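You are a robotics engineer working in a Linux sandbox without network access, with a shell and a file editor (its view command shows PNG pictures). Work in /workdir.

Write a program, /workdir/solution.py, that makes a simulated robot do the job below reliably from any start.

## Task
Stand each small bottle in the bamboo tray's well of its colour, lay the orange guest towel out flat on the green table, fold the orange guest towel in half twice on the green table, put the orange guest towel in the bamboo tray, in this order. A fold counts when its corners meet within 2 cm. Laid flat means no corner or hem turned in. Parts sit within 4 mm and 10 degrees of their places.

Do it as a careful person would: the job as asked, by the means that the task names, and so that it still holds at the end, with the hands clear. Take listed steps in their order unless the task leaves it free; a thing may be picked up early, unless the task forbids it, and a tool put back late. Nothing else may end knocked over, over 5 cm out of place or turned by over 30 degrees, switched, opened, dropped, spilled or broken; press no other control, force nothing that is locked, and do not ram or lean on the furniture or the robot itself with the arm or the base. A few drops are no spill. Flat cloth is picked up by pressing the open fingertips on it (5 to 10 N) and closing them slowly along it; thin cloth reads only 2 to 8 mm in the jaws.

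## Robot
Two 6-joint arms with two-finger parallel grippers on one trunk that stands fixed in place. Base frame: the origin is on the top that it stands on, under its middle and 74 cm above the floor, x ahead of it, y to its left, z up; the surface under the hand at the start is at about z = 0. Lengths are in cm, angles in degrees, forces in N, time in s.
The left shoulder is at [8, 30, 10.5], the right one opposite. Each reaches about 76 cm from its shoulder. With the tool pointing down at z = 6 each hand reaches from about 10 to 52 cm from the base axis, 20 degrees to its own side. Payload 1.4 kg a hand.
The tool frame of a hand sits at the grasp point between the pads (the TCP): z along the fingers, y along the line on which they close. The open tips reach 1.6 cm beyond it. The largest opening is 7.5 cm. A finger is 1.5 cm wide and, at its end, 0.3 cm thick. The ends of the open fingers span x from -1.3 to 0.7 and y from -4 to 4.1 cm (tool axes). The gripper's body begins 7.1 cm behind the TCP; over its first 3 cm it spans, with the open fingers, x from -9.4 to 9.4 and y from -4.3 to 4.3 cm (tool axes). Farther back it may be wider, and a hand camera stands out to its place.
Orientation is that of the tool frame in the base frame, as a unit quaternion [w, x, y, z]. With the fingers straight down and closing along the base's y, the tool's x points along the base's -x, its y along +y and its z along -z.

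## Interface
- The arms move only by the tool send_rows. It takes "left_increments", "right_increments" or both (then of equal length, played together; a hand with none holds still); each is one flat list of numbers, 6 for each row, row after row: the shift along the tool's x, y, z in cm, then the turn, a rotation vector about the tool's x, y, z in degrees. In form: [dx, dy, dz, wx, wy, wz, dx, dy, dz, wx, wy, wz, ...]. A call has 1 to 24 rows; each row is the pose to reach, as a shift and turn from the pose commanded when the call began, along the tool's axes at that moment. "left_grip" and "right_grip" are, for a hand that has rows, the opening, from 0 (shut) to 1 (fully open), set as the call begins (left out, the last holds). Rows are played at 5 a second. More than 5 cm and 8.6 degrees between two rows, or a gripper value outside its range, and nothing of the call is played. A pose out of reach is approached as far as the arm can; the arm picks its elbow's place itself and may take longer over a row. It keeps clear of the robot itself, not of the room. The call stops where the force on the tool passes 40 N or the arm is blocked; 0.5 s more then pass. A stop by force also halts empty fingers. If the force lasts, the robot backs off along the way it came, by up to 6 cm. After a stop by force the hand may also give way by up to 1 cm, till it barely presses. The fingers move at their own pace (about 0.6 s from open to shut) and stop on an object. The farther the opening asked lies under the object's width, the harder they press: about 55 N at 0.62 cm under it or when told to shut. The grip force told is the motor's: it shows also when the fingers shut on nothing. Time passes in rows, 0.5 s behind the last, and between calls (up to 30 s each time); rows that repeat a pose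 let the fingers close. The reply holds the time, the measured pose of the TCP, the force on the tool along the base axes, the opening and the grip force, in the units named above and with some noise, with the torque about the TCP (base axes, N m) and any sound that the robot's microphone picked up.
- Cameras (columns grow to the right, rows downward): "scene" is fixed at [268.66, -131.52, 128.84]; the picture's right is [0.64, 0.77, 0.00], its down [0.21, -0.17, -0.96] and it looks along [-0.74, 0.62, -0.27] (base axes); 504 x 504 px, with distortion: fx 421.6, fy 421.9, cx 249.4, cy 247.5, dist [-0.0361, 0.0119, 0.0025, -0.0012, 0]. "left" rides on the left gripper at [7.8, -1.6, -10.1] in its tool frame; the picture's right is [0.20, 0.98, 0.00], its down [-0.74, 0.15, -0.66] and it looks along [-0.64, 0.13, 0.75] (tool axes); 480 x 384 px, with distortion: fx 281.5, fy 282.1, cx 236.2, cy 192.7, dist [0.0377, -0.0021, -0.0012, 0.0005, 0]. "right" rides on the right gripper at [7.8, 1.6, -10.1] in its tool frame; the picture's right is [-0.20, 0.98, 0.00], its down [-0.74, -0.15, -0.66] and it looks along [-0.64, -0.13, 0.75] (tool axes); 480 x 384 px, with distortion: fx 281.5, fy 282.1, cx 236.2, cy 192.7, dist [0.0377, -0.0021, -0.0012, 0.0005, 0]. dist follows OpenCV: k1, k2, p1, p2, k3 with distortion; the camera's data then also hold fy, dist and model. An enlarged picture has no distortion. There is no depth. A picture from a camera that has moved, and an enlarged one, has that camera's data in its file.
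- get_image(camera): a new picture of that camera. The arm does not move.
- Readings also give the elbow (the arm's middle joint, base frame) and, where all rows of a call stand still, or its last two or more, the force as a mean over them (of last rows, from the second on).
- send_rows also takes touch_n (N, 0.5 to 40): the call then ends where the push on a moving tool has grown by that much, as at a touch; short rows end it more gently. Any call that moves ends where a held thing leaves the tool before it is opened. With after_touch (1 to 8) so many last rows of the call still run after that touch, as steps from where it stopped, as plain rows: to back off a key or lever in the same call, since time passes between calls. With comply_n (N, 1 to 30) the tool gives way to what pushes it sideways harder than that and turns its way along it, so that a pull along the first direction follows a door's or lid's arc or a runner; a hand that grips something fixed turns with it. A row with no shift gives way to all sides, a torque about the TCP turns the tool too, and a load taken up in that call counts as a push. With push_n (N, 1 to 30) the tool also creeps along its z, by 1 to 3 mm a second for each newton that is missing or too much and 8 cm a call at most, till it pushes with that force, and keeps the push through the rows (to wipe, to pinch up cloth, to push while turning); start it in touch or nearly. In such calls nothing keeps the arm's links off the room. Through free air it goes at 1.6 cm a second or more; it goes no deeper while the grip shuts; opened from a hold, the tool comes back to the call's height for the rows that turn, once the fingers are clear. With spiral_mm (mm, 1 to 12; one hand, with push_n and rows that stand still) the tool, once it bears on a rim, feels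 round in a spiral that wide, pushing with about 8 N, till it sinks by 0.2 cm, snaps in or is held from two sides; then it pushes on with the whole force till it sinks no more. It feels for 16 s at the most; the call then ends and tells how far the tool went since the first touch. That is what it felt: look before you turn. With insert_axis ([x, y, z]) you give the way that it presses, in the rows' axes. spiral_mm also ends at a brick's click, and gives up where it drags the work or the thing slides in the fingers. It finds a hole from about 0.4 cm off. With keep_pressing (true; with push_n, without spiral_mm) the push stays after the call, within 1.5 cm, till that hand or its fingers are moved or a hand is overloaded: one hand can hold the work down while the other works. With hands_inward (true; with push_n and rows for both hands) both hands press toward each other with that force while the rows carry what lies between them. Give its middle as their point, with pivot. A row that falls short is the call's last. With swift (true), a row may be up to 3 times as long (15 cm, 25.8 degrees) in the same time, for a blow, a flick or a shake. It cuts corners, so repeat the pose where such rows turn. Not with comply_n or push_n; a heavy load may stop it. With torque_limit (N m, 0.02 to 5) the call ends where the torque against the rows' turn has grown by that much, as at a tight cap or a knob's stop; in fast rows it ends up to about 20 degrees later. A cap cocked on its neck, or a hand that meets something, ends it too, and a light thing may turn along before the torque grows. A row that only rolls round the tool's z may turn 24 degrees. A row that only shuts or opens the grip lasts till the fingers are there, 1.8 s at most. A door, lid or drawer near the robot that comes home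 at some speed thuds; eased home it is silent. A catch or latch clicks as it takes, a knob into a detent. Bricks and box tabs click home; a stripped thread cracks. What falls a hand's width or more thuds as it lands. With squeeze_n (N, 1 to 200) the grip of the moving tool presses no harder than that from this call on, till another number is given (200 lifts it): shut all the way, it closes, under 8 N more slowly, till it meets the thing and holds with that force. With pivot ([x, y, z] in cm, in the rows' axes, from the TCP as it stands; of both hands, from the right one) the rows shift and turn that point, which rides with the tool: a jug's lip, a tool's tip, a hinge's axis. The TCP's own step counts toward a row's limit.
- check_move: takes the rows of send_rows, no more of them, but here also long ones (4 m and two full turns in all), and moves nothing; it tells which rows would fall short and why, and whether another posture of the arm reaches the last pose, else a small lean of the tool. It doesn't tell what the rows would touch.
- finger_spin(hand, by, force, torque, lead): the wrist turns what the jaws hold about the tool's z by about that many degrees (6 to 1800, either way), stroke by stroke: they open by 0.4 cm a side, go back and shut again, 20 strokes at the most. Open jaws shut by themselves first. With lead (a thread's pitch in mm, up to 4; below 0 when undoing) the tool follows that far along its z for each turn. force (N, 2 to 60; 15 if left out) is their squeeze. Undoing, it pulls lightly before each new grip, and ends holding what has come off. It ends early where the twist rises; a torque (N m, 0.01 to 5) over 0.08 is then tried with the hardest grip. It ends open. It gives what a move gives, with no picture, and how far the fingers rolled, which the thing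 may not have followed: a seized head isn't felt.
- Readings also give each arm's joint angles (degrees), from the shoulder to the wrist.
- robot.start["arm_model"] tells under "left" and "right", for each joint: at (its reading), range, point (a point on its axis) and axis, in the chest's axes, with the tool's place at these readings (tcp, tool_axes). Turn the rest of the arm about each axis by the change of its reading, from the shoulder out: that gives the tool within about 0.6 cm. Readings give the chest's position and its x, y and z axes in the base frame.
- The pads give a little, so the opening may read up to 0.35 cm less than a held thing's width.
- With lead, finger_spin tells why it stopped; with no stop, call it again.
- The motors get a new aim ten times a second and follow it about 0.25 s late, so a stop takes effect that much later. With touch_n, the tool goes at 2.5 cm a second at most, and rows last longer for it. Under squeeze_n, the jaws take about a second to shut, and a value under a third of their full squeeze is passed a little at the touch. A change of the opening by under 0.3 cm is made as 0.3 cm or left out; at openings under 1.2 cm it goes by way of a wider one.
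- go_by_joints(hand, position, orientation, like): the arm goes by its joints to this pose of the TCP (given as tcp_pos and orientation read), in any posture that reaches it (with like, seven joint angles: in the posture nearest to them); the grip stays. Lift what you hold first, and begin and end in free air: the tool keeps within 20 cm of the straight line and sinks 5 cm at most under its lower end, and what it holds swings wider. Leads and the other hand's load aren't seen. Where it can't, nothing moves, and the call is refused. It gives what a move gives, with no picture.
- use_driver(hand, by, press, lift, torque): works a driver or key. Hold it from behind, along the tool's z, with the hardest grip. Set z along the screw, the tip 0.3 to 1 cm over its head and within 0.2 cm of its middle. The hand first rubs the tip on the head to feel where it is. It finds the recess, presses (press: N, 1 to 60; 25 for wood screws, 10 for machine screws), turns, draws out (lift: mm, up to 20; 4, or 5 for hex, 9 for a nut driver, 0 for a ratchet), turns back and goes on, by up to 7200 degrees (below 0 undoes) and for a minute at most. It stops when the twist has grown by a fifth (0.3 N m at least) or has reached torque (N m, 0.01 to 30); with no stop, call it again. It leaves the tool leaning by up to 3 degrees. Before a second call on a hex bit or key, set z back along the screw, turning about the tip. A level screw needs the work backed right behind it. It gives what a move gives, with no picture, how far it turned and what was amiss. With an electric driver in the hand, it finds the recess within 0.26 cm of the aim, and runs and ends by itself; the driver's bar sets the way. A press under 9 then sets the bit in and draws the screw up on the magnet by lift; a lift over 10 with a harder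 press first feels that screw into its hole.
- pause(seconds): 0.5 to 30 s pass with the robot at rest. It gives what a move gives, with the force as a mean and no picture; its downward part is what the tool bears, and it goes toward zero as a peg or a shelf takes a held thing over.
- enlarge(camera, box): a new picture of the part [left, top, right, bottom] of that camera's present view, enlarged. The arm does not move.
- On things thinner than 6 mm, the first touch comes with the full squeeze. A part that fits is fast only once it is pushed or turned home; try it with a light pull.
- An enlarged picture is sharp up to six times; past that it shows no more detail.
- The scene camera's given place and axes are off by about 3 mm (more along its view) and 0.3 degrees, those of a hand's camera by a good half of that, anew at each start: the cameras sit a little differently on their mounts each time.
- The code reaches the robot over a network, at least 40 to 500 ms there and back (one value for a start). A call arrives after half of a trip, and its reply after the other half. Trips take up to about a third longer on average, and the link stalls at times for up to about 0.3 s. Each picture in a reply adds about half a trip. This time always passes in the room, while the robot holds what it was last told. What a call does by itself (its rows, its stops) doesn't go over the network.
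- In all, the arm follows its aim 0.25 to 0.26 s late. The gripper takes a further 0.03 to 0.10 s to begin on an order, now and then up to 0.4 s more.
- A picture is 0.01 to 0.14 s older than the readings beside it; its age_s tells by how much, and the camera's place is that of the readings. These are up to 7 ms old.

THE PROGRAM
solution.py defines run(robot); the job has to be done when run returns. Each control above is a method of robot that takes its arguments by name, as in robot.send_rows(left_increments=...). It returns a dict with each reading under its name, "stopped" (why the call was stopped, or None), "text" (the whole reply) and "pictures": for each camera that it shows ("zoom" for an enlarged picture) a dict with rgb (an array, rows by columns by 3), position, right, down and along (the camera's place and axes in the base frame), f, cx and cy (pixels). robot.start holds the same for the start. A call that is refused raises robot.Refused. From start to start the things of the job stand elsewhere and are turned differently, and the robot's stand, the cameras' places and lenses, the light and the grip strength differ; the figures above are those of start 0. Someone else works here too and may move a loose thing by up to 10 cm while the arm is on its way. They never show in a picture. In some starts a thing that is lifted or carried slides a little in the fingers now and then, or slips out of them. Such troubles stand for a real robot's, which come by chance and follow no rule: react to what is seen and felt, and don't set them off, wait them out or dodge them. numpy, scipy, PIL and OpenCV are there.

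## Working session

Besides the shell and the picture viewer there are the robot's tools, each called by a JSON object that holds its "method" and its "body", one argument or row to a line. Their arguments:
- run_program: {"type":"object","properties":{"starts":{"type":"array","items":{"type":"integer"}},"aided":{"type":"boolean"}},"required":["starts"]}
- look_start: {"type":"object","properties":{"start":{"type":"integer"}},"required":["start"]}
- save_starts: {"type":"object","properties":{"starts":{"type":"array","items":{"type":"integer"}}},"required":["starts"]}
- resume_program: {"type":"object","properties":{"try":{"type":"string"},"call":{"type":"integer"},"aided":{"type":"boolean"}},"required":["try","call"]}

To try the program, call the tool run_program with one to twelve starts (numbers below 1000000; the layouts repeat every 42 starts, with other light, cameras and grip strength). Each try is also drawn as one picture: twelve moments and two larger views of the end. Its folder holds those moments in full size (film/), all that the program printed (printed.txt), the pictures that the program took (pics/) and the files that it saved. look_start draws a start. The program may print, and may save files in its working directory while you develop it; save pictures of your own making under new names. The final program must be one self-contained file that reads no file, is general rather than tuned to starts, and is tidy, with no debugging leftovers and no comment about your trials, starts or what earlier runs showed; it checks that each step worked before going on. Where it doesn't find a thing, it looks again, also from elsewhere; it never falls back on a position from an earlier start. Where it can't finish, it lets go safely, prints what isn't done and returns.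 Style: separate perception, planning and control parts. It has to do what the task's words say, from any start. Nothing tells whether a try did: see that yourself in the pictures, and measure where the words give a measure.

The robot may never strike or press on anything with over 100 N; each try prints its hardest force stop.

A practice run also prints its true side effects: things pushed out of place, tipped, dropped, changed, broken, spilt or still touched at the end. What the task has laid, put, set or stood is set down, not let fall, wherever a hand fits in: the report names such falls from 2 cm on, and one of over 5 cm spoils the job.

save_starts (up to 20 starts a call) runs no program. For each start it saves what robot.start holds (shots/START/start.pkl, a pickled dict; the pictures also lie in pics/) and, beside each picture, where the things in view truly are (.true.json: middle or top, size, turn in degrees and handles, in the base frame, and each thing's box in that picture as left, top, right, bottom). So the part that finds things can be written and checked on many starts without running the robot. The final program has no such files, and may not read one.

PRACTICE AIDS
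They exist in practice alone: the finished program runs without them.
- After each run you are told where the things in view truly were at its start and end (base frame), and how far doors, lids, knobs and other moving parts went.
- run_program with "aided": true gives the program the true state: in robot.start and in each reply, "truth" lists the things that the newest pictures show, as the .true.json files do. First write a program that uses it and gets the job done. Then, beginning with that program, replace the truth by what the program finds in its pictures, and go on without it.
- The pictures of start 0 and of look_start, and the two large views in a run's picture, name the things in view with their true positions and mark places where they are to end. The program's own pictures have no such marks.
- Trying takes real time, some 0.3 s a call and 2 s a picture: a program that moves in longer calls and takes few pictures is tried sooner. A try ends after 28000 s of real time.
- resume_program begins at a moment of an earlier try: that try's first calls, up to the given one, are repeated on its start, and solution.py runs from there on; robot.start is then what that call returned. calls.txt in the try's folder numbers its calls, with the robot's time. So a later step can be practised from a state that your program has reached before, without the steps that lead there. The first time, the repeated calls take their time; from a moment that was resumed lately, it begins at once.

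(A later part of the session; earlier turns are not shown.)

```bash
cd /workdir; ls; ls src exp; wc -l src/*.py; cat exp/e20.py
```

```text
__pycache__
build.sh
cal0.pkl
cal0.py
cal1.py
cal2.pkl
col0.py
col3.pkl
dev.py
ed.py
exp
fake.py
kin0.py
lay.py
lay2.py
lib0.py
mont.py
mrun.py
off.py
per0.py
pics
pm.py
pnp0.py
runs
shots
solution.py
src
start0
stops.py
summ.py
t1.py
t10.py
t11.py
t12.py
t13.py
t14.py
t15.py
t16.py
t17.py
t18.py
t19.py
t2.py
t20.py
t21.py
t22.py
t23.py
t24.py
t25.py
t26.py
t27.py
t28.py
t29.py
t3.py
t30.py
t4.py
t5.py
t6.py
t7.py
t8.py
t9.py
tcal.py
tcal2.py
tcal3.py
tcal4.py
tcal5.py
tcal6.py
tcal7.py
tcol.py
tcol2.py
tcol3.py
tmap.py
tr.py
view
exp:
common.py
e1.py
e10.py
e11.py
e12.py
e13.py
e14.py
e15.py
e16.py
e17.py
e18.py
e19.py
e2.py
e20.py
e3.py
e4.py
e5.py
e6.py
e7.py
e8.py
e9.py
ed.py
old34.txt
old34b.txt
old60.txt
old60b.txt
tw.py

src:
10_geometry.py
20_perception.py
22_map.py
24_outline.py
30_planning.py
32_plan_bottles.py
34_plan_towel.py
40_control.py
45_skills.py
50_survey.py
55_bottles.py
60_towel.py
   340 src/10_geometry.py
   308 src/20_perception.py
   103 src/22_map.py
   111 src/24_outline.py
    99 src/30_planning.py
   117 src/32_plan_bottles.py
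   218 src/34_plan_towel.py
   113 src/40_control.py
    61 src/45_skills.py
   158 src/50_survey.py
   193 src/55_bottles.py
   340 src/60_towel.py
  2161 total
TOWEL_MOVES=9
@guarded
def run(robot):
    k,sc,d,W=wboot(robot);trace_spread(robot,W,d)
    W.run();print('DONE')
```

```bash
cd /workdir; cat src/34_plan_towel.py
```

```text
PINCH_OPENING, PINCH_PUSH, PINCH_OUTSIDE, PINCH_INSET = 3.6, 7.0, 0.7, 1.5
TOWEL_MOVES, LAYER_SLIP = 24, 0.9
SHEET_SIZES = {1: (TOWEL_LENGTH, TOWEL_WIDTH), 2: (21.4, 28.2), 3: (21.5, 14.2)}
CLOTH_HOVER, HANGING, WIDEST_SPAN, FOLD_NEAREST = 11.0, (12.0, 43.0), 32.0, 20.0


def plan_site(arms, table):
    """The place for the flat towel, its length pointing away from the robot: bare, and in both hands' reach."""
    centres = np.mgrid[28:44:0.5, -32:32:0.5].reshape(2, -1).T
    rim = evenly_spaced(np.array([[1, 1], [1, -1], [-1, -1], [-1, 1], [1, 1]]) * [TOWEL_LENGTH / 2, TOWEL_WIDTH / 2], 100)
    rim = np.vstack([rim, rim[::5] / 2])
    found = []
    for yaw in range(-30, 31, 3):
        frame = Site(np.zeros(2), yaw)
        room = table.room(centres[:, None] + frame.point(*rim.T)[:, :2]).min(axis=1)
        costs = 6 * np.maximum(1.5 - room, 0) + 1.5 * np.maximum(3.5 - room, 0) + abs(yaw) / 12
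        for arm in arms:
            far, near = (centres + frame.point(end * (TOWEL_LENGTH / 2 - 1), arm.side * 12)[:2] for end in (1, -1))
            costs += np.maximum(norm(far - arm.base[:2]) - 50, 0) ** 2 / 20 + np.maximum(19 - norm(near), 0) ** 2 / 3
            costs += sum(np.maximum((16 if other is arm else 26) - norm(near - other.base[:2]), 0) ** 2 / 3 for other in arms)
        found.append((costs.min(), Site(centres[costs.argmin()], yaw)))
    return min(found, key=lambda entry: entry[0])[1]


def landing(drop, start, end):
    """(Ahead, height) stages that lay a hanging cloth; they begin shallow, or its hem would buckle under."""
    stages = [(start, drop + 1.5), (start - 0.24 * drop, 0.94 * drop)]
    if start - end < 0.9 * drop:
        return stages + [(end + 2, 0.63 * drop), (end, 1.0)]
    return stages + [(start - 0.41 * drop, 0.83 * drop), (end + 4, 4), (end, 1.0)]


def plan_layings(site, span, whole):
    """Ways to lay the towel, the best first, as (frame, span, stages). A long top edge is turned to run along the site."""
    flap = Pinch(site.centre, UP).flap
    drop = TOWEL_LENGTH - flap
    if whole:
        for shift, spare in ((0, 5.0), (0, 2.0), (1.5, 2.0), (3, 2.0)):
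            yield site, span, landing(drop, TOWEL_LENGTH / 2 + shift + spare, flap + shift - TOWEL_LENGTH / 2)
    if span > TOWEL_WIDTH:
        for turned, shift in itertools.product((-90, 90, -65, 65, -40, 40), (1, 5)):
            yield Site(site.point(shift, 0)[:2], site.yaw + turned), span, landing(TOWEL_WIDTH - flap, 14, -10.5)
    for start, end in ((22, -13), (16, -9)):
        yield site, min(span, TOWEL_WIDTH - 1), landing(drop, start, end)


def turning_over(ends, way, length, layers):
    """Waypoints that fold an edge over a cloth of this length, down onto the ends: those before a last look, and after."""
    top = 2 * layers * TOWEL_THICKNESS
    peak = [(length / 2 - 1.5, 0.69 * length)] if layers == 1 else []
    parts = [*peak, (length / 2 - 0.5, length / 2 - 7), (length / 5, top + 0.22 * length)], [(2.5, top + 3), (0, top + 0.3)]
    return [{hand: [at_height(end - back * way, z) for back, z in part] for hand, end in ends.items()} for part in parts]


@dataclass
class Fold:
    """Pinches, the points of the lower layer that they are to meet, and a sideways slip of the upper layer against it."""
    pinches: dict
    goals: dict
    length: float
    pull: float = 0.0

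    @property
    def way(self):
        return self.pinches["left"].inward

    def waypoints(self, shifts=None):
        pinch = self.pinches["left"]
        shifts = shifts or dict.fromkeys(HANDS, -self.pull * self.way)
        ends = {hand: self.goals[hand] + shifts[hand] - self.way * pinch.flap for hand in HANDS}
        return turning_over(ends, self.way, self.length, pinch.layers)


def plan_first_fold(sheet, pull, side):
    """The near edge onto the far one, drawing the towel in by `pull`; a little askew, which the second fold evens out."""
    way = direction(sheet.yaw)
    pinches = {hand: Pinch(sheet.corners[-1, SIDE[hand]].tip - SIDE[hand] * PINCH_INSET * across(way), way) for hand in HANDS}
    goals = {hand: sheet.corners[1, SIDE[hand]].tip - (SIDE[hand] * (PINCH_INSET - 0.35) + side * LAYER_SLIP) * across(way) for hand in HANDS}
    return Fold(pinches, goals, TOWEL_LENGTH, pull)


def plan_second_fold(sheet, side, near_hand):
    """One side of the halved towel onto the other."""
    along = direction(sheet.yaw)
    way, ends = -side * across(along), {near_hand: -1, OTHER[near_hand]: 1}
    places = {edge: {hand: sheet.corners[end, edge].tip - end * PINCH_INSET * along for hand, end in ends.items()} for edge in (1, -1)}
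    return Fold({hand: Pinch(place, way, 2) for hand, place in places[side].items()},
                {hand: place - 0.4 * way for hand, place in places[-side].items()}, TOWEL_WIDTH)


def pair_cost(first, second):
    """How unlike the two ends of the towel's short edge two corners of the outline are."""
    chord = second.tip - first.tip
    askew = sum(np.degrees(np.arccos(min((corner.edges @ unit(sign * chord)).max(), 1))) for corner, sign in ((first, 1), (second, -1)))
    spare = TOWEL_WIDTH - norm(chord)
    return first.doubt + second.doubt + min(askew / 25, 3) + max(spare, 0) / 4 + np.clip(-2 * (spare + 1.5), 0, 6)


def slanted_axes(yaw, slant):
    """Tool orientation whose camera looks toward yaw, with the fingers tipped by a plane vector of degrees."""
    return from_rotvec(at_height(-across(slant), 0)) @ tool_axes(yaw)


def yaw_and_slant(axes):
    slant = unit(axes[:2, 2]) * np.degrees(np.arccos(np.clip(-axes[2, 2], -1, 1)))
    return np.array([heading(-(slanted_axes(0, -slant) @ FINGERS_DOWN @ axes)[:, 0]), *slant])


def fingertips(place, axes):
    return place + TIP_REACH * axes[..., 2]


@dataclass
class Pinch:
    """A pinch across an edge of the cloth: one fingertip on the table just outside `point`, the other on the cloth."""
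    point: np.ndarray
    inward: np.ndarray
    layers: int = 1

    @property
    def opening(self):
        return PINCH_OPENING + 0.5 * (self.layers - 1)

    @property
    def flap(self):
        """How far beyond the fingertips the edge comes to lie when it is let go."""
        return self.opening - PINCH_OUTSIDE - 0.85

    def pose(self, yaw, lean):
        """The tool's pose; it tips toward the cloth by as much as the cloth is thick."""
        rise = 0.4 * self.layers - 0.2
        tipped = from_rotvec(at_height(-across(self.inward) * np.degrees(rise / self.opening), 0))
        axes = tipped @ tool_axes(yaw, lean)
        middle = self.point + self.inward * (self.opening / 2 - PINCH_OUTSIDE) - 0.3 * direction(yaw)
        return at_height(middle, rise / 2) - TIP_REACH * axes[..., 2], axes


def corner_pinches(corner, wanted):
    """The ways to pinch a corner, each with a cost for closing along another direction than the wanted one."""
    middle = unit(corner.edges.sum(axis=0))
    half = np.degrees(np.arccos(middle @ corner.edges[0]))
    for turned in np.linspace(-1, 1, 5) * min(half, 90 - half):
        inward = direction(heading(middle) + turned)
        point = corner.tip + PINCH_INSET * np.sqrt(2) * (middle - inward * (middle @ inward))
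        yield Pinch(point, inward), np.degrees(np.arccos(min(abs(inward @ wanted), 1))) / 4


def hovering(arm, joints):
    place, axes = arm.pose(joints)
    return arm.reach(at_height(place, CLOTH_HOVER), axes)


def plan_pinches(arms, choices, clearances):
    """For each hand, one of its (pinch, cost) choices and a posture for it, clear of the other hand; and the cost."""
    yaws, leans = np.mgrid[-90:91:180, -12:37:4].reshape(2, -1)
    options = {}
    for hand, pinches in choices.items():
        rated = []
        for pinch, extra in pinches:
            joints, costs = rated_postures(arms[hand], *pinch.pose(heading(pinch.inward) + yaws, leans), clearances[hand])
            rated += zip(costs + extra + np.abs(leans) / 5, itertools.repeat(pinch), joints)
        options[hand] = sorted(rated, key=lambda option: option[0])[:60]
    costs = sum(np.ix_(*([option[0] for option in options[hand]] for hand in options)))
    if len(options) == 2:
        postures = {hand: np.array([option[2] for option in options[hand]]) for hand in options}
        for stage in (postures, {hand: hovering(arms[hand], joints) for hand, joints in postures.items()}):
            first, second = (arms[hand].all_spheres(joints, PINCH_OPENING)[:, 7:] for hand, joints in stage.items())
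            gaps = sphere_gap(first[:, None], second) - 1.0
            costs = np.where(gaps < 0.1, np.inf, costs + 5 * np.maximum(2 - gaps, 0))
    if costs.min() == np.inf:
        return None, np.inf
    best = np.unravel_index(costs.argmin(), costs.shape)
    return {hand: options[hand][index][1:] for hand, index in zip(options, best)}, costs.min()


def plan_carrying(arms, starts, tips, yaws, gaps):
    """Joint paths that take the fingertips of one or both hands through points (step, hand, xyz).

    The hands stay as upright, and as near their yaws (step, hand), as their joints and the gaps allow.
    Each hand's yaw and slant are sought as seen from its shoulder, where they change least.
    """
    bearings = heading(tips - [arm.base for arm in arms])
    first = np.array([yaw_and_slant(turn(2, -bearing) @ arm.pose(joints)[1]) for arm, joints, bearing in zip(arms, starts, bearings[0])])
    firmness = np.interp(tips[..., 2:], [4, 16], [1 / 8, 1 / 30])
    steps = norm(np.diff(tips, axis=0)).max(axis=1) + 0.3
    smoothing = np.kron(np.diff(np.eye(len(tips)), axis=0) / (3 * np.sqrt(steps))[:, None], np.eye(first.size))

    def postures(angles):
        axes = turn(2, bearings) @ slanted_axes(angles[..., 0], angles[..., 1:])
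        places = tips - TIP_REACH * axes[..., 2]
        return np.stack([arm.solve(places[..., i, :], axes[..., i, :, :]) for i, arm in enumerate(arms)], -2)

    def strains(angles):
        joints = postures(angles)
        awry = np.concatenate([wrap(angles[..., :1] + (bearings - yaws)[..., None]), angles[..., 1:]], -1) * firmness
        beyond = np.maximum(7 - np.minimum(joints - JOINT_LOW, JOINT_HIGH - joints), 0)
        close = 4 * np.maximum(1.5 - gaps(joints), 0)[..., None]
        return np.concatenate([awry, beyond, close], -1).reshape(angles.shape[:-2] + (-1,))

    def unpacked(values):
        return np.concatenate([first.ravel(), values]).reshape(tips.shape)

    def misfits(values):
        return np.concatenate([strains(unpacked(values)).ravel(), smoothing @ unpacked(values).ravel()])

    def slopes(values):
        nudges = 0.2 * np.eye(first.size).reshape(-1, 1, *first.shape)
        changes = (strains(unpacked(values) + nudges) - strains(unpacked(values) - nudges)) / 0.4
        return np.vstack([block_diag(*changes.transpose(1, 2, 0)), smoothing])[:, first.size:]

    guesses = np.tile(first * [1, 0, 0], (40, len(tips), 1, 1))
    guesses[..., 1] = 3.0 * np.arange(40)[:, None, None]
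    upright = np.minimum(Arm.joint_margin(postures(guesses)), 5).argmax(axis=0)
    guess = np.take_along_axis(guesses, upright[None, ..., None], 0)[0]
    best = least_squares(misfits, guess[1:].ravel(), slopes, ftol=1e-3, max_nfev=60)
    return postures(unpacked(best.x))
```

```bash
cd /workdir; cat src/60_towel.py
```

```text
class ClothSkills:
    """Looking at the towel, pinching it, carrying it and letting it go."""

    def __init__(self, skills, scene):
        self.skills, self.scene = skills, scene
        self.outline = None
        self.held, self.twists = {}, {}

    def clearance(self, hand, neighbour=None):
        arm, blocks = self.skills.arms[hand], self.scene.blocks()
        return lambda joints: arm.clearance(joints, blocks, neighbour, PINCH_OPENING, floor=-1.5)

    def holds(self, hand):
        return 0.12 < self.skills.width(hand) < 3.0

    def tips(self, hand):
        return fingertips(*self.skills.pose(hand))

    def span(self):
        return norm(self.tips("left") - self.tips("right"))

    def views_of(self, hand, targets, count):
        """Steep views from different places that together show the points, each if they can twice."""
        skills = self.skills
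        joints, shown, fineness = skills.viewpoints(hand, at_height(targets, 0), (30, 52), 60)
        places = skills.arms[hand].camera(joints)[0]
        worth = shown * np.sqrt(np.maximum(fineness, 0)) * unit(places[:, None] - at_height(targets, 0))[..., 2] ** 2
        views, seen, apart = [], np.zeros(len(targets)), np.ones(len(joints))
        while len(views) < count and shown.any():
            best = (worth @ 0.1 ** seen * apart / np.sum(0.1 ** seen) - joint_distance(joints, skills.joints(hand)) / 2000).argmax()
            views.append(skills.view_from(hand, joints[best]))
            seen, apart = seen + shown[best], np.minimum(apart, 0.3 + norm(places - places[best]) / 25)
        return views

    def look(self, targets, layers=1):
        """Takes the towel's outline round some points, with more views of any stretch of it that was hidden."""
        hand, views = nearest_hand(targets.mean(axis=0)), []
        self.skills.park(OTHER[hand])
        for count in (2, 1, 1, 1):
            views += self.views_of(hand, targets, count)
            self.outline = Outline(views, self.scene.table, layers)
            if len(self.outline.hidden) < 5:
                break
            targets = (self.outline.hidden[::5, None] + 4 * direction(np.arange(0, 360, 90))).reshape(-1, 2)
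        self.skills.park(hand)
        return self.outline

    def shift_seen(self, hand, point, guess=np.zeros(2), reach=2.0):
        """How far the towel's border round a point lies from where it was, as this hand's camera shows it."""
        return self.outline.shift_to(Outline([self.skills.snap(hand)], self.scene.table, self.outline.layers), point, guess, reach)

    def plan(self, choices):
        """The best pinches and postures for some hands, while any other hand is parked."""
        bodies = {hand: None if OTHER[hand] in choices else self.skills.arms[OTHER[hand]].all_spheres(parked(OTHER[hand])) for hand in choices}
        return plan_pinches(self.skills.arms, choices, {hand: self.clearance(hand, bodies[hand]) for hand in choices})

    def approach(self, grips, exact):
        """Brings the open hands above their (pinch, posture) grips; gives the poses that a last look calls for."""
        skills = self.skills
        if grips is None:
            raise Setback("the hands can't get at the towel")
        poses = {hand: skills.arms[hand].pose(joints) for hand, (_, joints) in grips.items()}
        for hand in sorted(poses, key=lambda hand: -norm(poses[hand][0] - skills.arms[hand].base)):
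            pinch, joints = grips[hand]
            skills.travel(hand, hovering(skills.arms[hand], joints), pinch.opening)
        for hand, (pinch, _) in grips.items():
            try:
                shift = pinch.inward * (self.shift_seen(hand, pinch.point) @ pinch.inward)
                poses[hand] = poses[hand][0] + at_height(shift, 0), poses[hand][1]
            except Setback:
                if exact:
                    raise
        return poses

    def take(self, grips, exact=True):
        """Presses the open fingertips down, closes them along the cloth and lifts it a little."""
        skills, poses = self.skills, self.approach(grips, exact)
        if not skills.glide({hand: [(place + 4 * UP, axes), (place + 1.6 * UP, axes)] for hand, (place, axes) in poses.items()}, 2.0):
            raise Setback("something is in the way of the towel")
        skills.glide({hand: [(place + 1.0 * UP, axes)] for hand, (place, axes) in poses.items()}, SLOW)
        down = unit(np.sum([-UP @ axes for _, axes in poses.values()], axis=0))
        skills.hold_still(poses, 8, push_n=PINCH_PUSH, insert_axis=down.tolist())
        self.held = {hand: pinch for hand, (pinch, _) in grips.items()}
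        self.shut()
        skills.shift(dict.fromkeys(poses, 2.5 * UP))
        self.twists = self.twists_of(grips)
        if not all(map(self.holds, poses)):
            raise Setback("the pinch did not take the towel")

    def shut(self):
        """On several layers the hand follows the closing jaws, so that the finger on the cloth does not drag the top one."""
        skills = self.skills
        for hand, pinch in self.held.items():
            openings = np.linspace(pinch.opening, 0.5 * pinch.layers, 4)
            for before, after in zip(openings, openings[1:]) if pinch.layers > 1 else ():
                skills.shift({hand: at_height(pinch.inward * (before - after) / 2, 0)}, grips={hand: after if after > openings[-1] else 0})
        skills.set_jaws(dict.fromkeys(self.held, 0), 4)

    @staticmethod
    def line(tips, turned):
        return heading(tips["left"] - tips["right"]) if len(tips) == 2 else turned

    def twists_of(self, grips):
        """Each hand's yaw against the line between the hands."""
        line = self.line({hand: pinch.point for hand, (pinch, _) in grips.items()}, 0.0)
        return {hand: yaw_and_slant(self.skills.arms[hand].pose(joints)[1])[0] - line for hand, (_, joints) in grips.items()}

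    def plan_way(self, starts, ways, twists, turned=0.0):
        """Joint paths that take the fingertips through waypoints; two hands turn with the line between them, one as told."""
        skills, hands = self.skills, list(ways)
        arms = [skills.arms[hand] for hand in hands]
        keys = np.stack([[fingertips(*arm.pose(starts[arm.hand])), *ways[arm.hand]] for arm in arms], axis=1)
        counts = 1 + (norm(np.diff(keys, axis=0)).max(axis=1) / 3).astype(int)
        tips = np.concatenate([keys[:1]] + [np.linspace(a, b, count + 1)[1:] for a, b, count in zip(keys, keys[1:], counts)])
        yaws = self.line(dict(zip(hands, tips.swapaxes(0, 1))), np.linspace(0, turned, len(tips)))[:, None] + [twists[hand] for hand in hands]

        def gaps(joints):
            bodies = {hand: arm.all_spheres(joints[..., i, :], PINCH_OPENING) for i, (hand, arm) in enumerate(zip(hands, arms))}
            return np.stack([self.clearance(hand, bodies.get(OTHER[hand], skills.body(OTHER[hand])))(joints[..., i, :])
                             for i, hand in enumerate(hands)], -1)

        paths = plan_carrying(arms, [starts[hand] for hand in hands], tips, yaws, gaps)
        if Arm.joint_margin(paths[1:]).min() < -1 or np.abs(np.diff(paths, axis=0)).max() > 40 or gaps(paths).min() < min(gaps(paths[0]).min() - 0.3, 0):
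            raise Setback("there is no clear way for the hands with the towel")
        return dict(zip(hands, paths.swapaxes(0, 1)))

    def carry(self, ways, pace=3.0, turned=0.0, checked=True):
        arrived = self.skills.follow(self.plan_way({hand: self.skills.joints(hand) for hand in ways}, ways, self.twists, turned), pace)
        self.twists = {hand: twist + turned for hand, twist in self.twists.items()}
        if checked and not all(map(self.holds, ways)):
            raise Setback("the towel has slipped from the fingers")
        if not arrived:
            raise Setback("a hand with the towel was stopped on its way")

    def let_go(self, away):
        """Opens the jaws and draws the fingers away from the edge that they held, so that it falls flat."""
        skills, held, self.held = self.skills, self.held, {}
        skills.set_jaws({hand: pinch.opening for hand, pinch in held.items()}, 3)
        places = {hand: skills.pose(hand)[0] + at_height(1.5 * away, 1.0) for hand in held}
        skills.glide({hand: [(place, None), (at_height(place, max(place[2], HOVER)), None)] for hand, place in places.items()}, 2.5)


class TowelWork(ClothSkills):
    """Spreads the towel, folds it and puts it in the tray."""

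    def __init__(self, skills, scene):
        super().__init__(skills, scene)
        self.site = self.expected = None
        self.smooth_end, self.missed, self.side = 0, [], 1

    def run(self):
        """Takes the step that is due, and after each looks how far the work has got."""
        steps, stage = (self.spread, self.halve, self.quarter, self.stow), 0
        self.prepare()
        for _ in range(TOWEL_MOVES):
            try:
                steps[stage]()
            except Setback as setback:
                print(f"Trying again: {setback}.")
                self.free_hands()
            stage = self.review(stage)
            if stage == len(steps):
                return
        raise Setback("the towel does not come to lie as it should")

    def prepare(self):
        views = self.scene.map_middle()
        self.site = plan_site(self.skills.arms.values(), self.scene.table)
        self.look(Outline(views, self.scene.table).border[::15])

    def review(self, stage):
        """The stage reached after a step: the next one, the same one, or else the very first."""
        place, layers = self.expected
        ahead, left = np.mgrid[-1:1:9j, -1:1:5j].reshape(2, -1) * (place.size[:, None] / 2 + 2)
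        self.look(place.point(ahead, left), layers)
        return next((reached for reached in (stage + 1, stage) if reached and self.has_reached(reached)), 0)

    def sheet(self):
        return self.outline.sheet(self.site.yaw)

    def has_reached(self, stage):
        if stage == 4:
            return self.scene.tray.side_distance(self.outline.border).max() < 0.5
        return self.sheet().measures(*SHEET_SIZES[stage], 1.4 if stage == 1 else 2.0) and self.scene.table.room(self.outline.border).min() > -0.7

    def abreast(self, frame, span, stages):
        """Waypoints for the holding hands side by side, from (ahead, height) in a frame."""
        return {hand: [frame.point(ahead, SIDE[hand] * span / 2, z) for ahead, z in stages] for hand in self.held}

    def plan_pair(self, left, right):
        wanted = across(unit(left.tip - right.tip))
        return self.plan({"left": list(corner_pinches(left, wanted)), "right": list(corner_pinches(right, wanted))})

    def choose_corners(self):
        """Grips at the two corners that are most like the ends of a short edge, by choice where the towel lies smooth."""
        def cost_of(pair):
            tips = np.array([corner.tip for corner in pair])
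            failures = sum(np.sum(norm(tips - point) < 3.5) for point in self.missed)
            return pair_cost(*pair) + self.skills.random.uniform() + 2 * failures - self.smooth_end * self.site.local(tips)[:, 0].mean() / 10

        pairs = [(cost_of(pair), pair) for pair in itertools.combinations(self.outline.corners[:9], 2) if norm(pair[0].tip - pair[1].tip) > 12]
        best, least = None, np.inf
        for cost, pair in sorted(pairs, key=lambda entry: entry[0]):
            if cost > least:
                break
            for left, right in (pair, pair[::-1]):
                if left.tip[1] > right.tip[1] - 10:
                    grips, effort = self.plan_pair(left, right)
                    if cost + effort / 15 < least:
                        best, least = grips, cost + effort / 15
        if best is None:
            raise Setback("the towel shows no two corners that the hands can take")
        return best

    def tension(self):
        self.skills.hold_still(HANDS, 2)
        return (self.skills.force("right") - self.skills.force("left"))[:2] @ across(direction(self.site.yaw))

    def stretch(self):
        """Hangs the towel up and draws the hands apart till its top edge is taut; gives their span."""
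        span = min(self.span(), TOWEL_WIDTH - 7)
        ways = self.abreast(self.site, span, [HANGING])
        middle = np.mean([self.tips(hand) for hand in HANDS], axis=0)
        lifted = {hand: at_height(middle + (self.tips(hand) - middle) * span / self.span(), 15) for hand in HANDS}
        self.carry({hand: [lifted[hand], *ways[hand]] for hand in HANDS})
        slack = self.tension()
        while span < WIDEST_SPAN:
            span += 1.5
            self.carry(self.abreast(self.site, span, [HANGING]), 1.0)
            if self.tension() > slack + 7:
                break
        return self.span() - 1.0

    def lay(self, layings):
        """Lets the hanging towel down in the first of some (frame, span, stages) ways that the arms can go."""
        starts = {hand: self.skills.joints(hand) for hand in self.held}
        for frame, span, stages in layings:
            try:
                self.plan_way(starts, self.abreast(frame, span, stages), self.twists)
            except Setback:
                continue
            self.carry(self.abreast(frame, span, stages[:1]), 1.5)
            self.skills.hold_still(self.held, 4)
            self.carry(self.abreast(frame, span, stages[1:]), 2.5)
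            return self.let_go(-direction(frame.yaw))
        raise Setback("there is no way to lay the towel down")

    def spread(self):
        """Hangs the towel from two corners and lays it down again.

        The edge that hung free comes to lie smooth. So unless the hands seem to hold the ends of a short edge,
        that free edge is laid within their reach, to be taken next.
        """
        self.expected = ideal_sheet(self.site.centre, self.site.yaw, SHEET_SIZES[1]), 1
        grips = self.choose_corners()
        self.missed += [pinch.point for pinch, _ in grips.values()]
        self.take(grips, exact=False)
        end, self.smooth_end, self.missed = self.smooth_end, 0, []
        span = self.stretch()
        whole = end >= 0 and abs(span - (TOWEL_WIDTH - 2 * PINCH_INSET)) < 2.4
        self.lay(plan_layings(self.site, span, whole))
        self.smooth_end = -1 if whole else int(span < TOWEL_WIDTH)

    def free_hands(self):
        """Lowers what is still held onto the site, lets it go and draws both arms back."""
        skills = self.skills
        if any(self.holds(hand) and self.tips(hand)[2] > 5 for hand in self.held):
            tips = np.mean([self.tips(hand) for hand in self.held], axis=0)
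            stages = [(np.clip(self.site.local(tips)[0], -12, 12), min(tips[2], 35)), (-14, 2)]
            try:
                self.carry(self.abreast(self.site, 22, stages), 2.5, checked=False)
            except Setback:
                skills.glide({hand: [(at_height(skills.pose(hand)[0], 5), None)] for hand in self.held}, SLOW, touch_n=20)
        if self.held:
            self.let_go(-direction(self.site.yaw))
        for hand in sorted(HANDS, key=lambda hand: -SIDE[hand] * skills.pose(hand)[0][1]):
            skills.park(hand)

    def rehearse(self, fold):
        """The grips for a fold and their cost, which is infinite if the arms can't go the whole way."""
        grips, cost = self.plan({hand: [(pinch, 0)] for hand, pinch in fold.pinches.items()})
        if grips is not None:
            ways = {hand: [at_height(fold.pinches[hand].point, 2.5), *(point for part in fold.waypoints() for point in part[hand])] for hand in HANDS}
            try:
                self.plan_way({hand: joints for hand, (_, joints) in grips.items()}, ways, self.twists_of(grips))
            except Setback:
                return None, np.inf
        return grips, cost

    def fold(self, fold, grips):
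        """Turns the pinched edge over; before it lands, each hand looks where its goal has got to."""
        self.take(grips)
        self.carry(fold.waypoints()[0], 2.0)
        shifts = {hand: self.shift_seen(hand, fold.goals[hand], -fold.pull * fold.way, 6.0 if fold.pull else 2.5) for hand in HANDS}
        if not fold.pull:
            shifts = {hand: fold.way * (shift @ fold.way) for hand, shift in shifts.items()}
        self.carry(fold.waypoints(shifts)[1], 1.5)
        self.let_go(fold.way)

    def second_folds(self, sheet, sides):
        """The ways to fold the halved towel, as (cost, side, fold, grips); the closed side had better face the tray."""
        toward_tray = np.sign(sheet.local(self.scene.tray.bed)[1])
        for side, near_hand in itertools.product(sides, HANDS):
            fold = plan_second_fold(sheet, side, near_hand)
            grips, cost = self.rehearse(fold)
            yield cost + 25 * (side != toward_tray), side, fold, grips

    def halve(self):
        sheet = self.sheet()
        pull = max(sheet.centre[0] - np.clip(self.scene.tray.bed[0] - TOWEL_LENGTH / 4, FOLD_NEAREST, FOLD_NEAREST + 4), 0.1)
        halved = ideal_sheet(sheet.point(TOWEL_LENGTH / 4 - pull, 0)[:2], sheet.yaw, SHEET_SIZES[2])
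        self.expected = halved, 2
        self.side = min(self.second_folds(halved, (1, -1)), key=lambda option: option[0])[1]
        fold = plan_first_fold(sheet, pull, self.side)
        self.fold(fold, self.rehearse(fold)[0])

    def quarter(self):
        sheet = self.sheet()
        self.expected = ideal_sheet(sheet.point(0, -self.side * sheet.size[1] / 4)[:2], sheet.yaw, SHEET_SIZES[3]), 4
        self.fold(*min(self.second_folds(sheet, [self.side]), key=lambda option: option[0])[2:])

    def stow(self):
        """Takes the folded towel by its closed long side and draws it over the tray's rim into the bed."""
        sheet, tray = self.sheet(), self.scene.tray
        outward = self.side * across(direction(sheet.yaw))
        bed = Site(tray.bed, heading(across(tray.along) * np.sign(across(tray.along) @ (tray.bed - sheet.centre))))
        pinch = Pinch((sheet.corners[1, self.side].tip + sheet.corners[-1, self.side].tip) / 2, -outward, 4)
        hand = nearest_hand(tray.bed)
        self.take(self.plan({hand: [(pinch, 0)]})[0])
        self.expected = ideal_sheet(tray.bed, bed.yaw + 90, SHEET_SIZES[3]), 4
        if outward @ direction(bed.yaw) < 0:
            width = sheet.size[1]
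            self.carry({hand: [at_height(pinch.point - back * width * outward, z * width) for back, z in ((0.5, 0.8), (1, 0.9), (1.6, 0.7))]}, 1.5)
            outward = -outward
        entry, last = max(bed.local(self.tips(hand))[0] + 3, -TRAY_WIDTH), sheet.size[1] / 2 - pinch.flap
        self.carry({hand: [bed.point(entry, 0, 7)]}, 1.5, wrap(bed.yaw - heading(outward)))
        self.carry({hand: [bed.point(-TRAY_WIDTH / 2, 0, 8), bed.point(last - 3, 0, 7), bed.point(last, 0, TRAY_FLOOR + 2.0)]}, 1.5)
        self.let_go(direction(bed.yaw))
```

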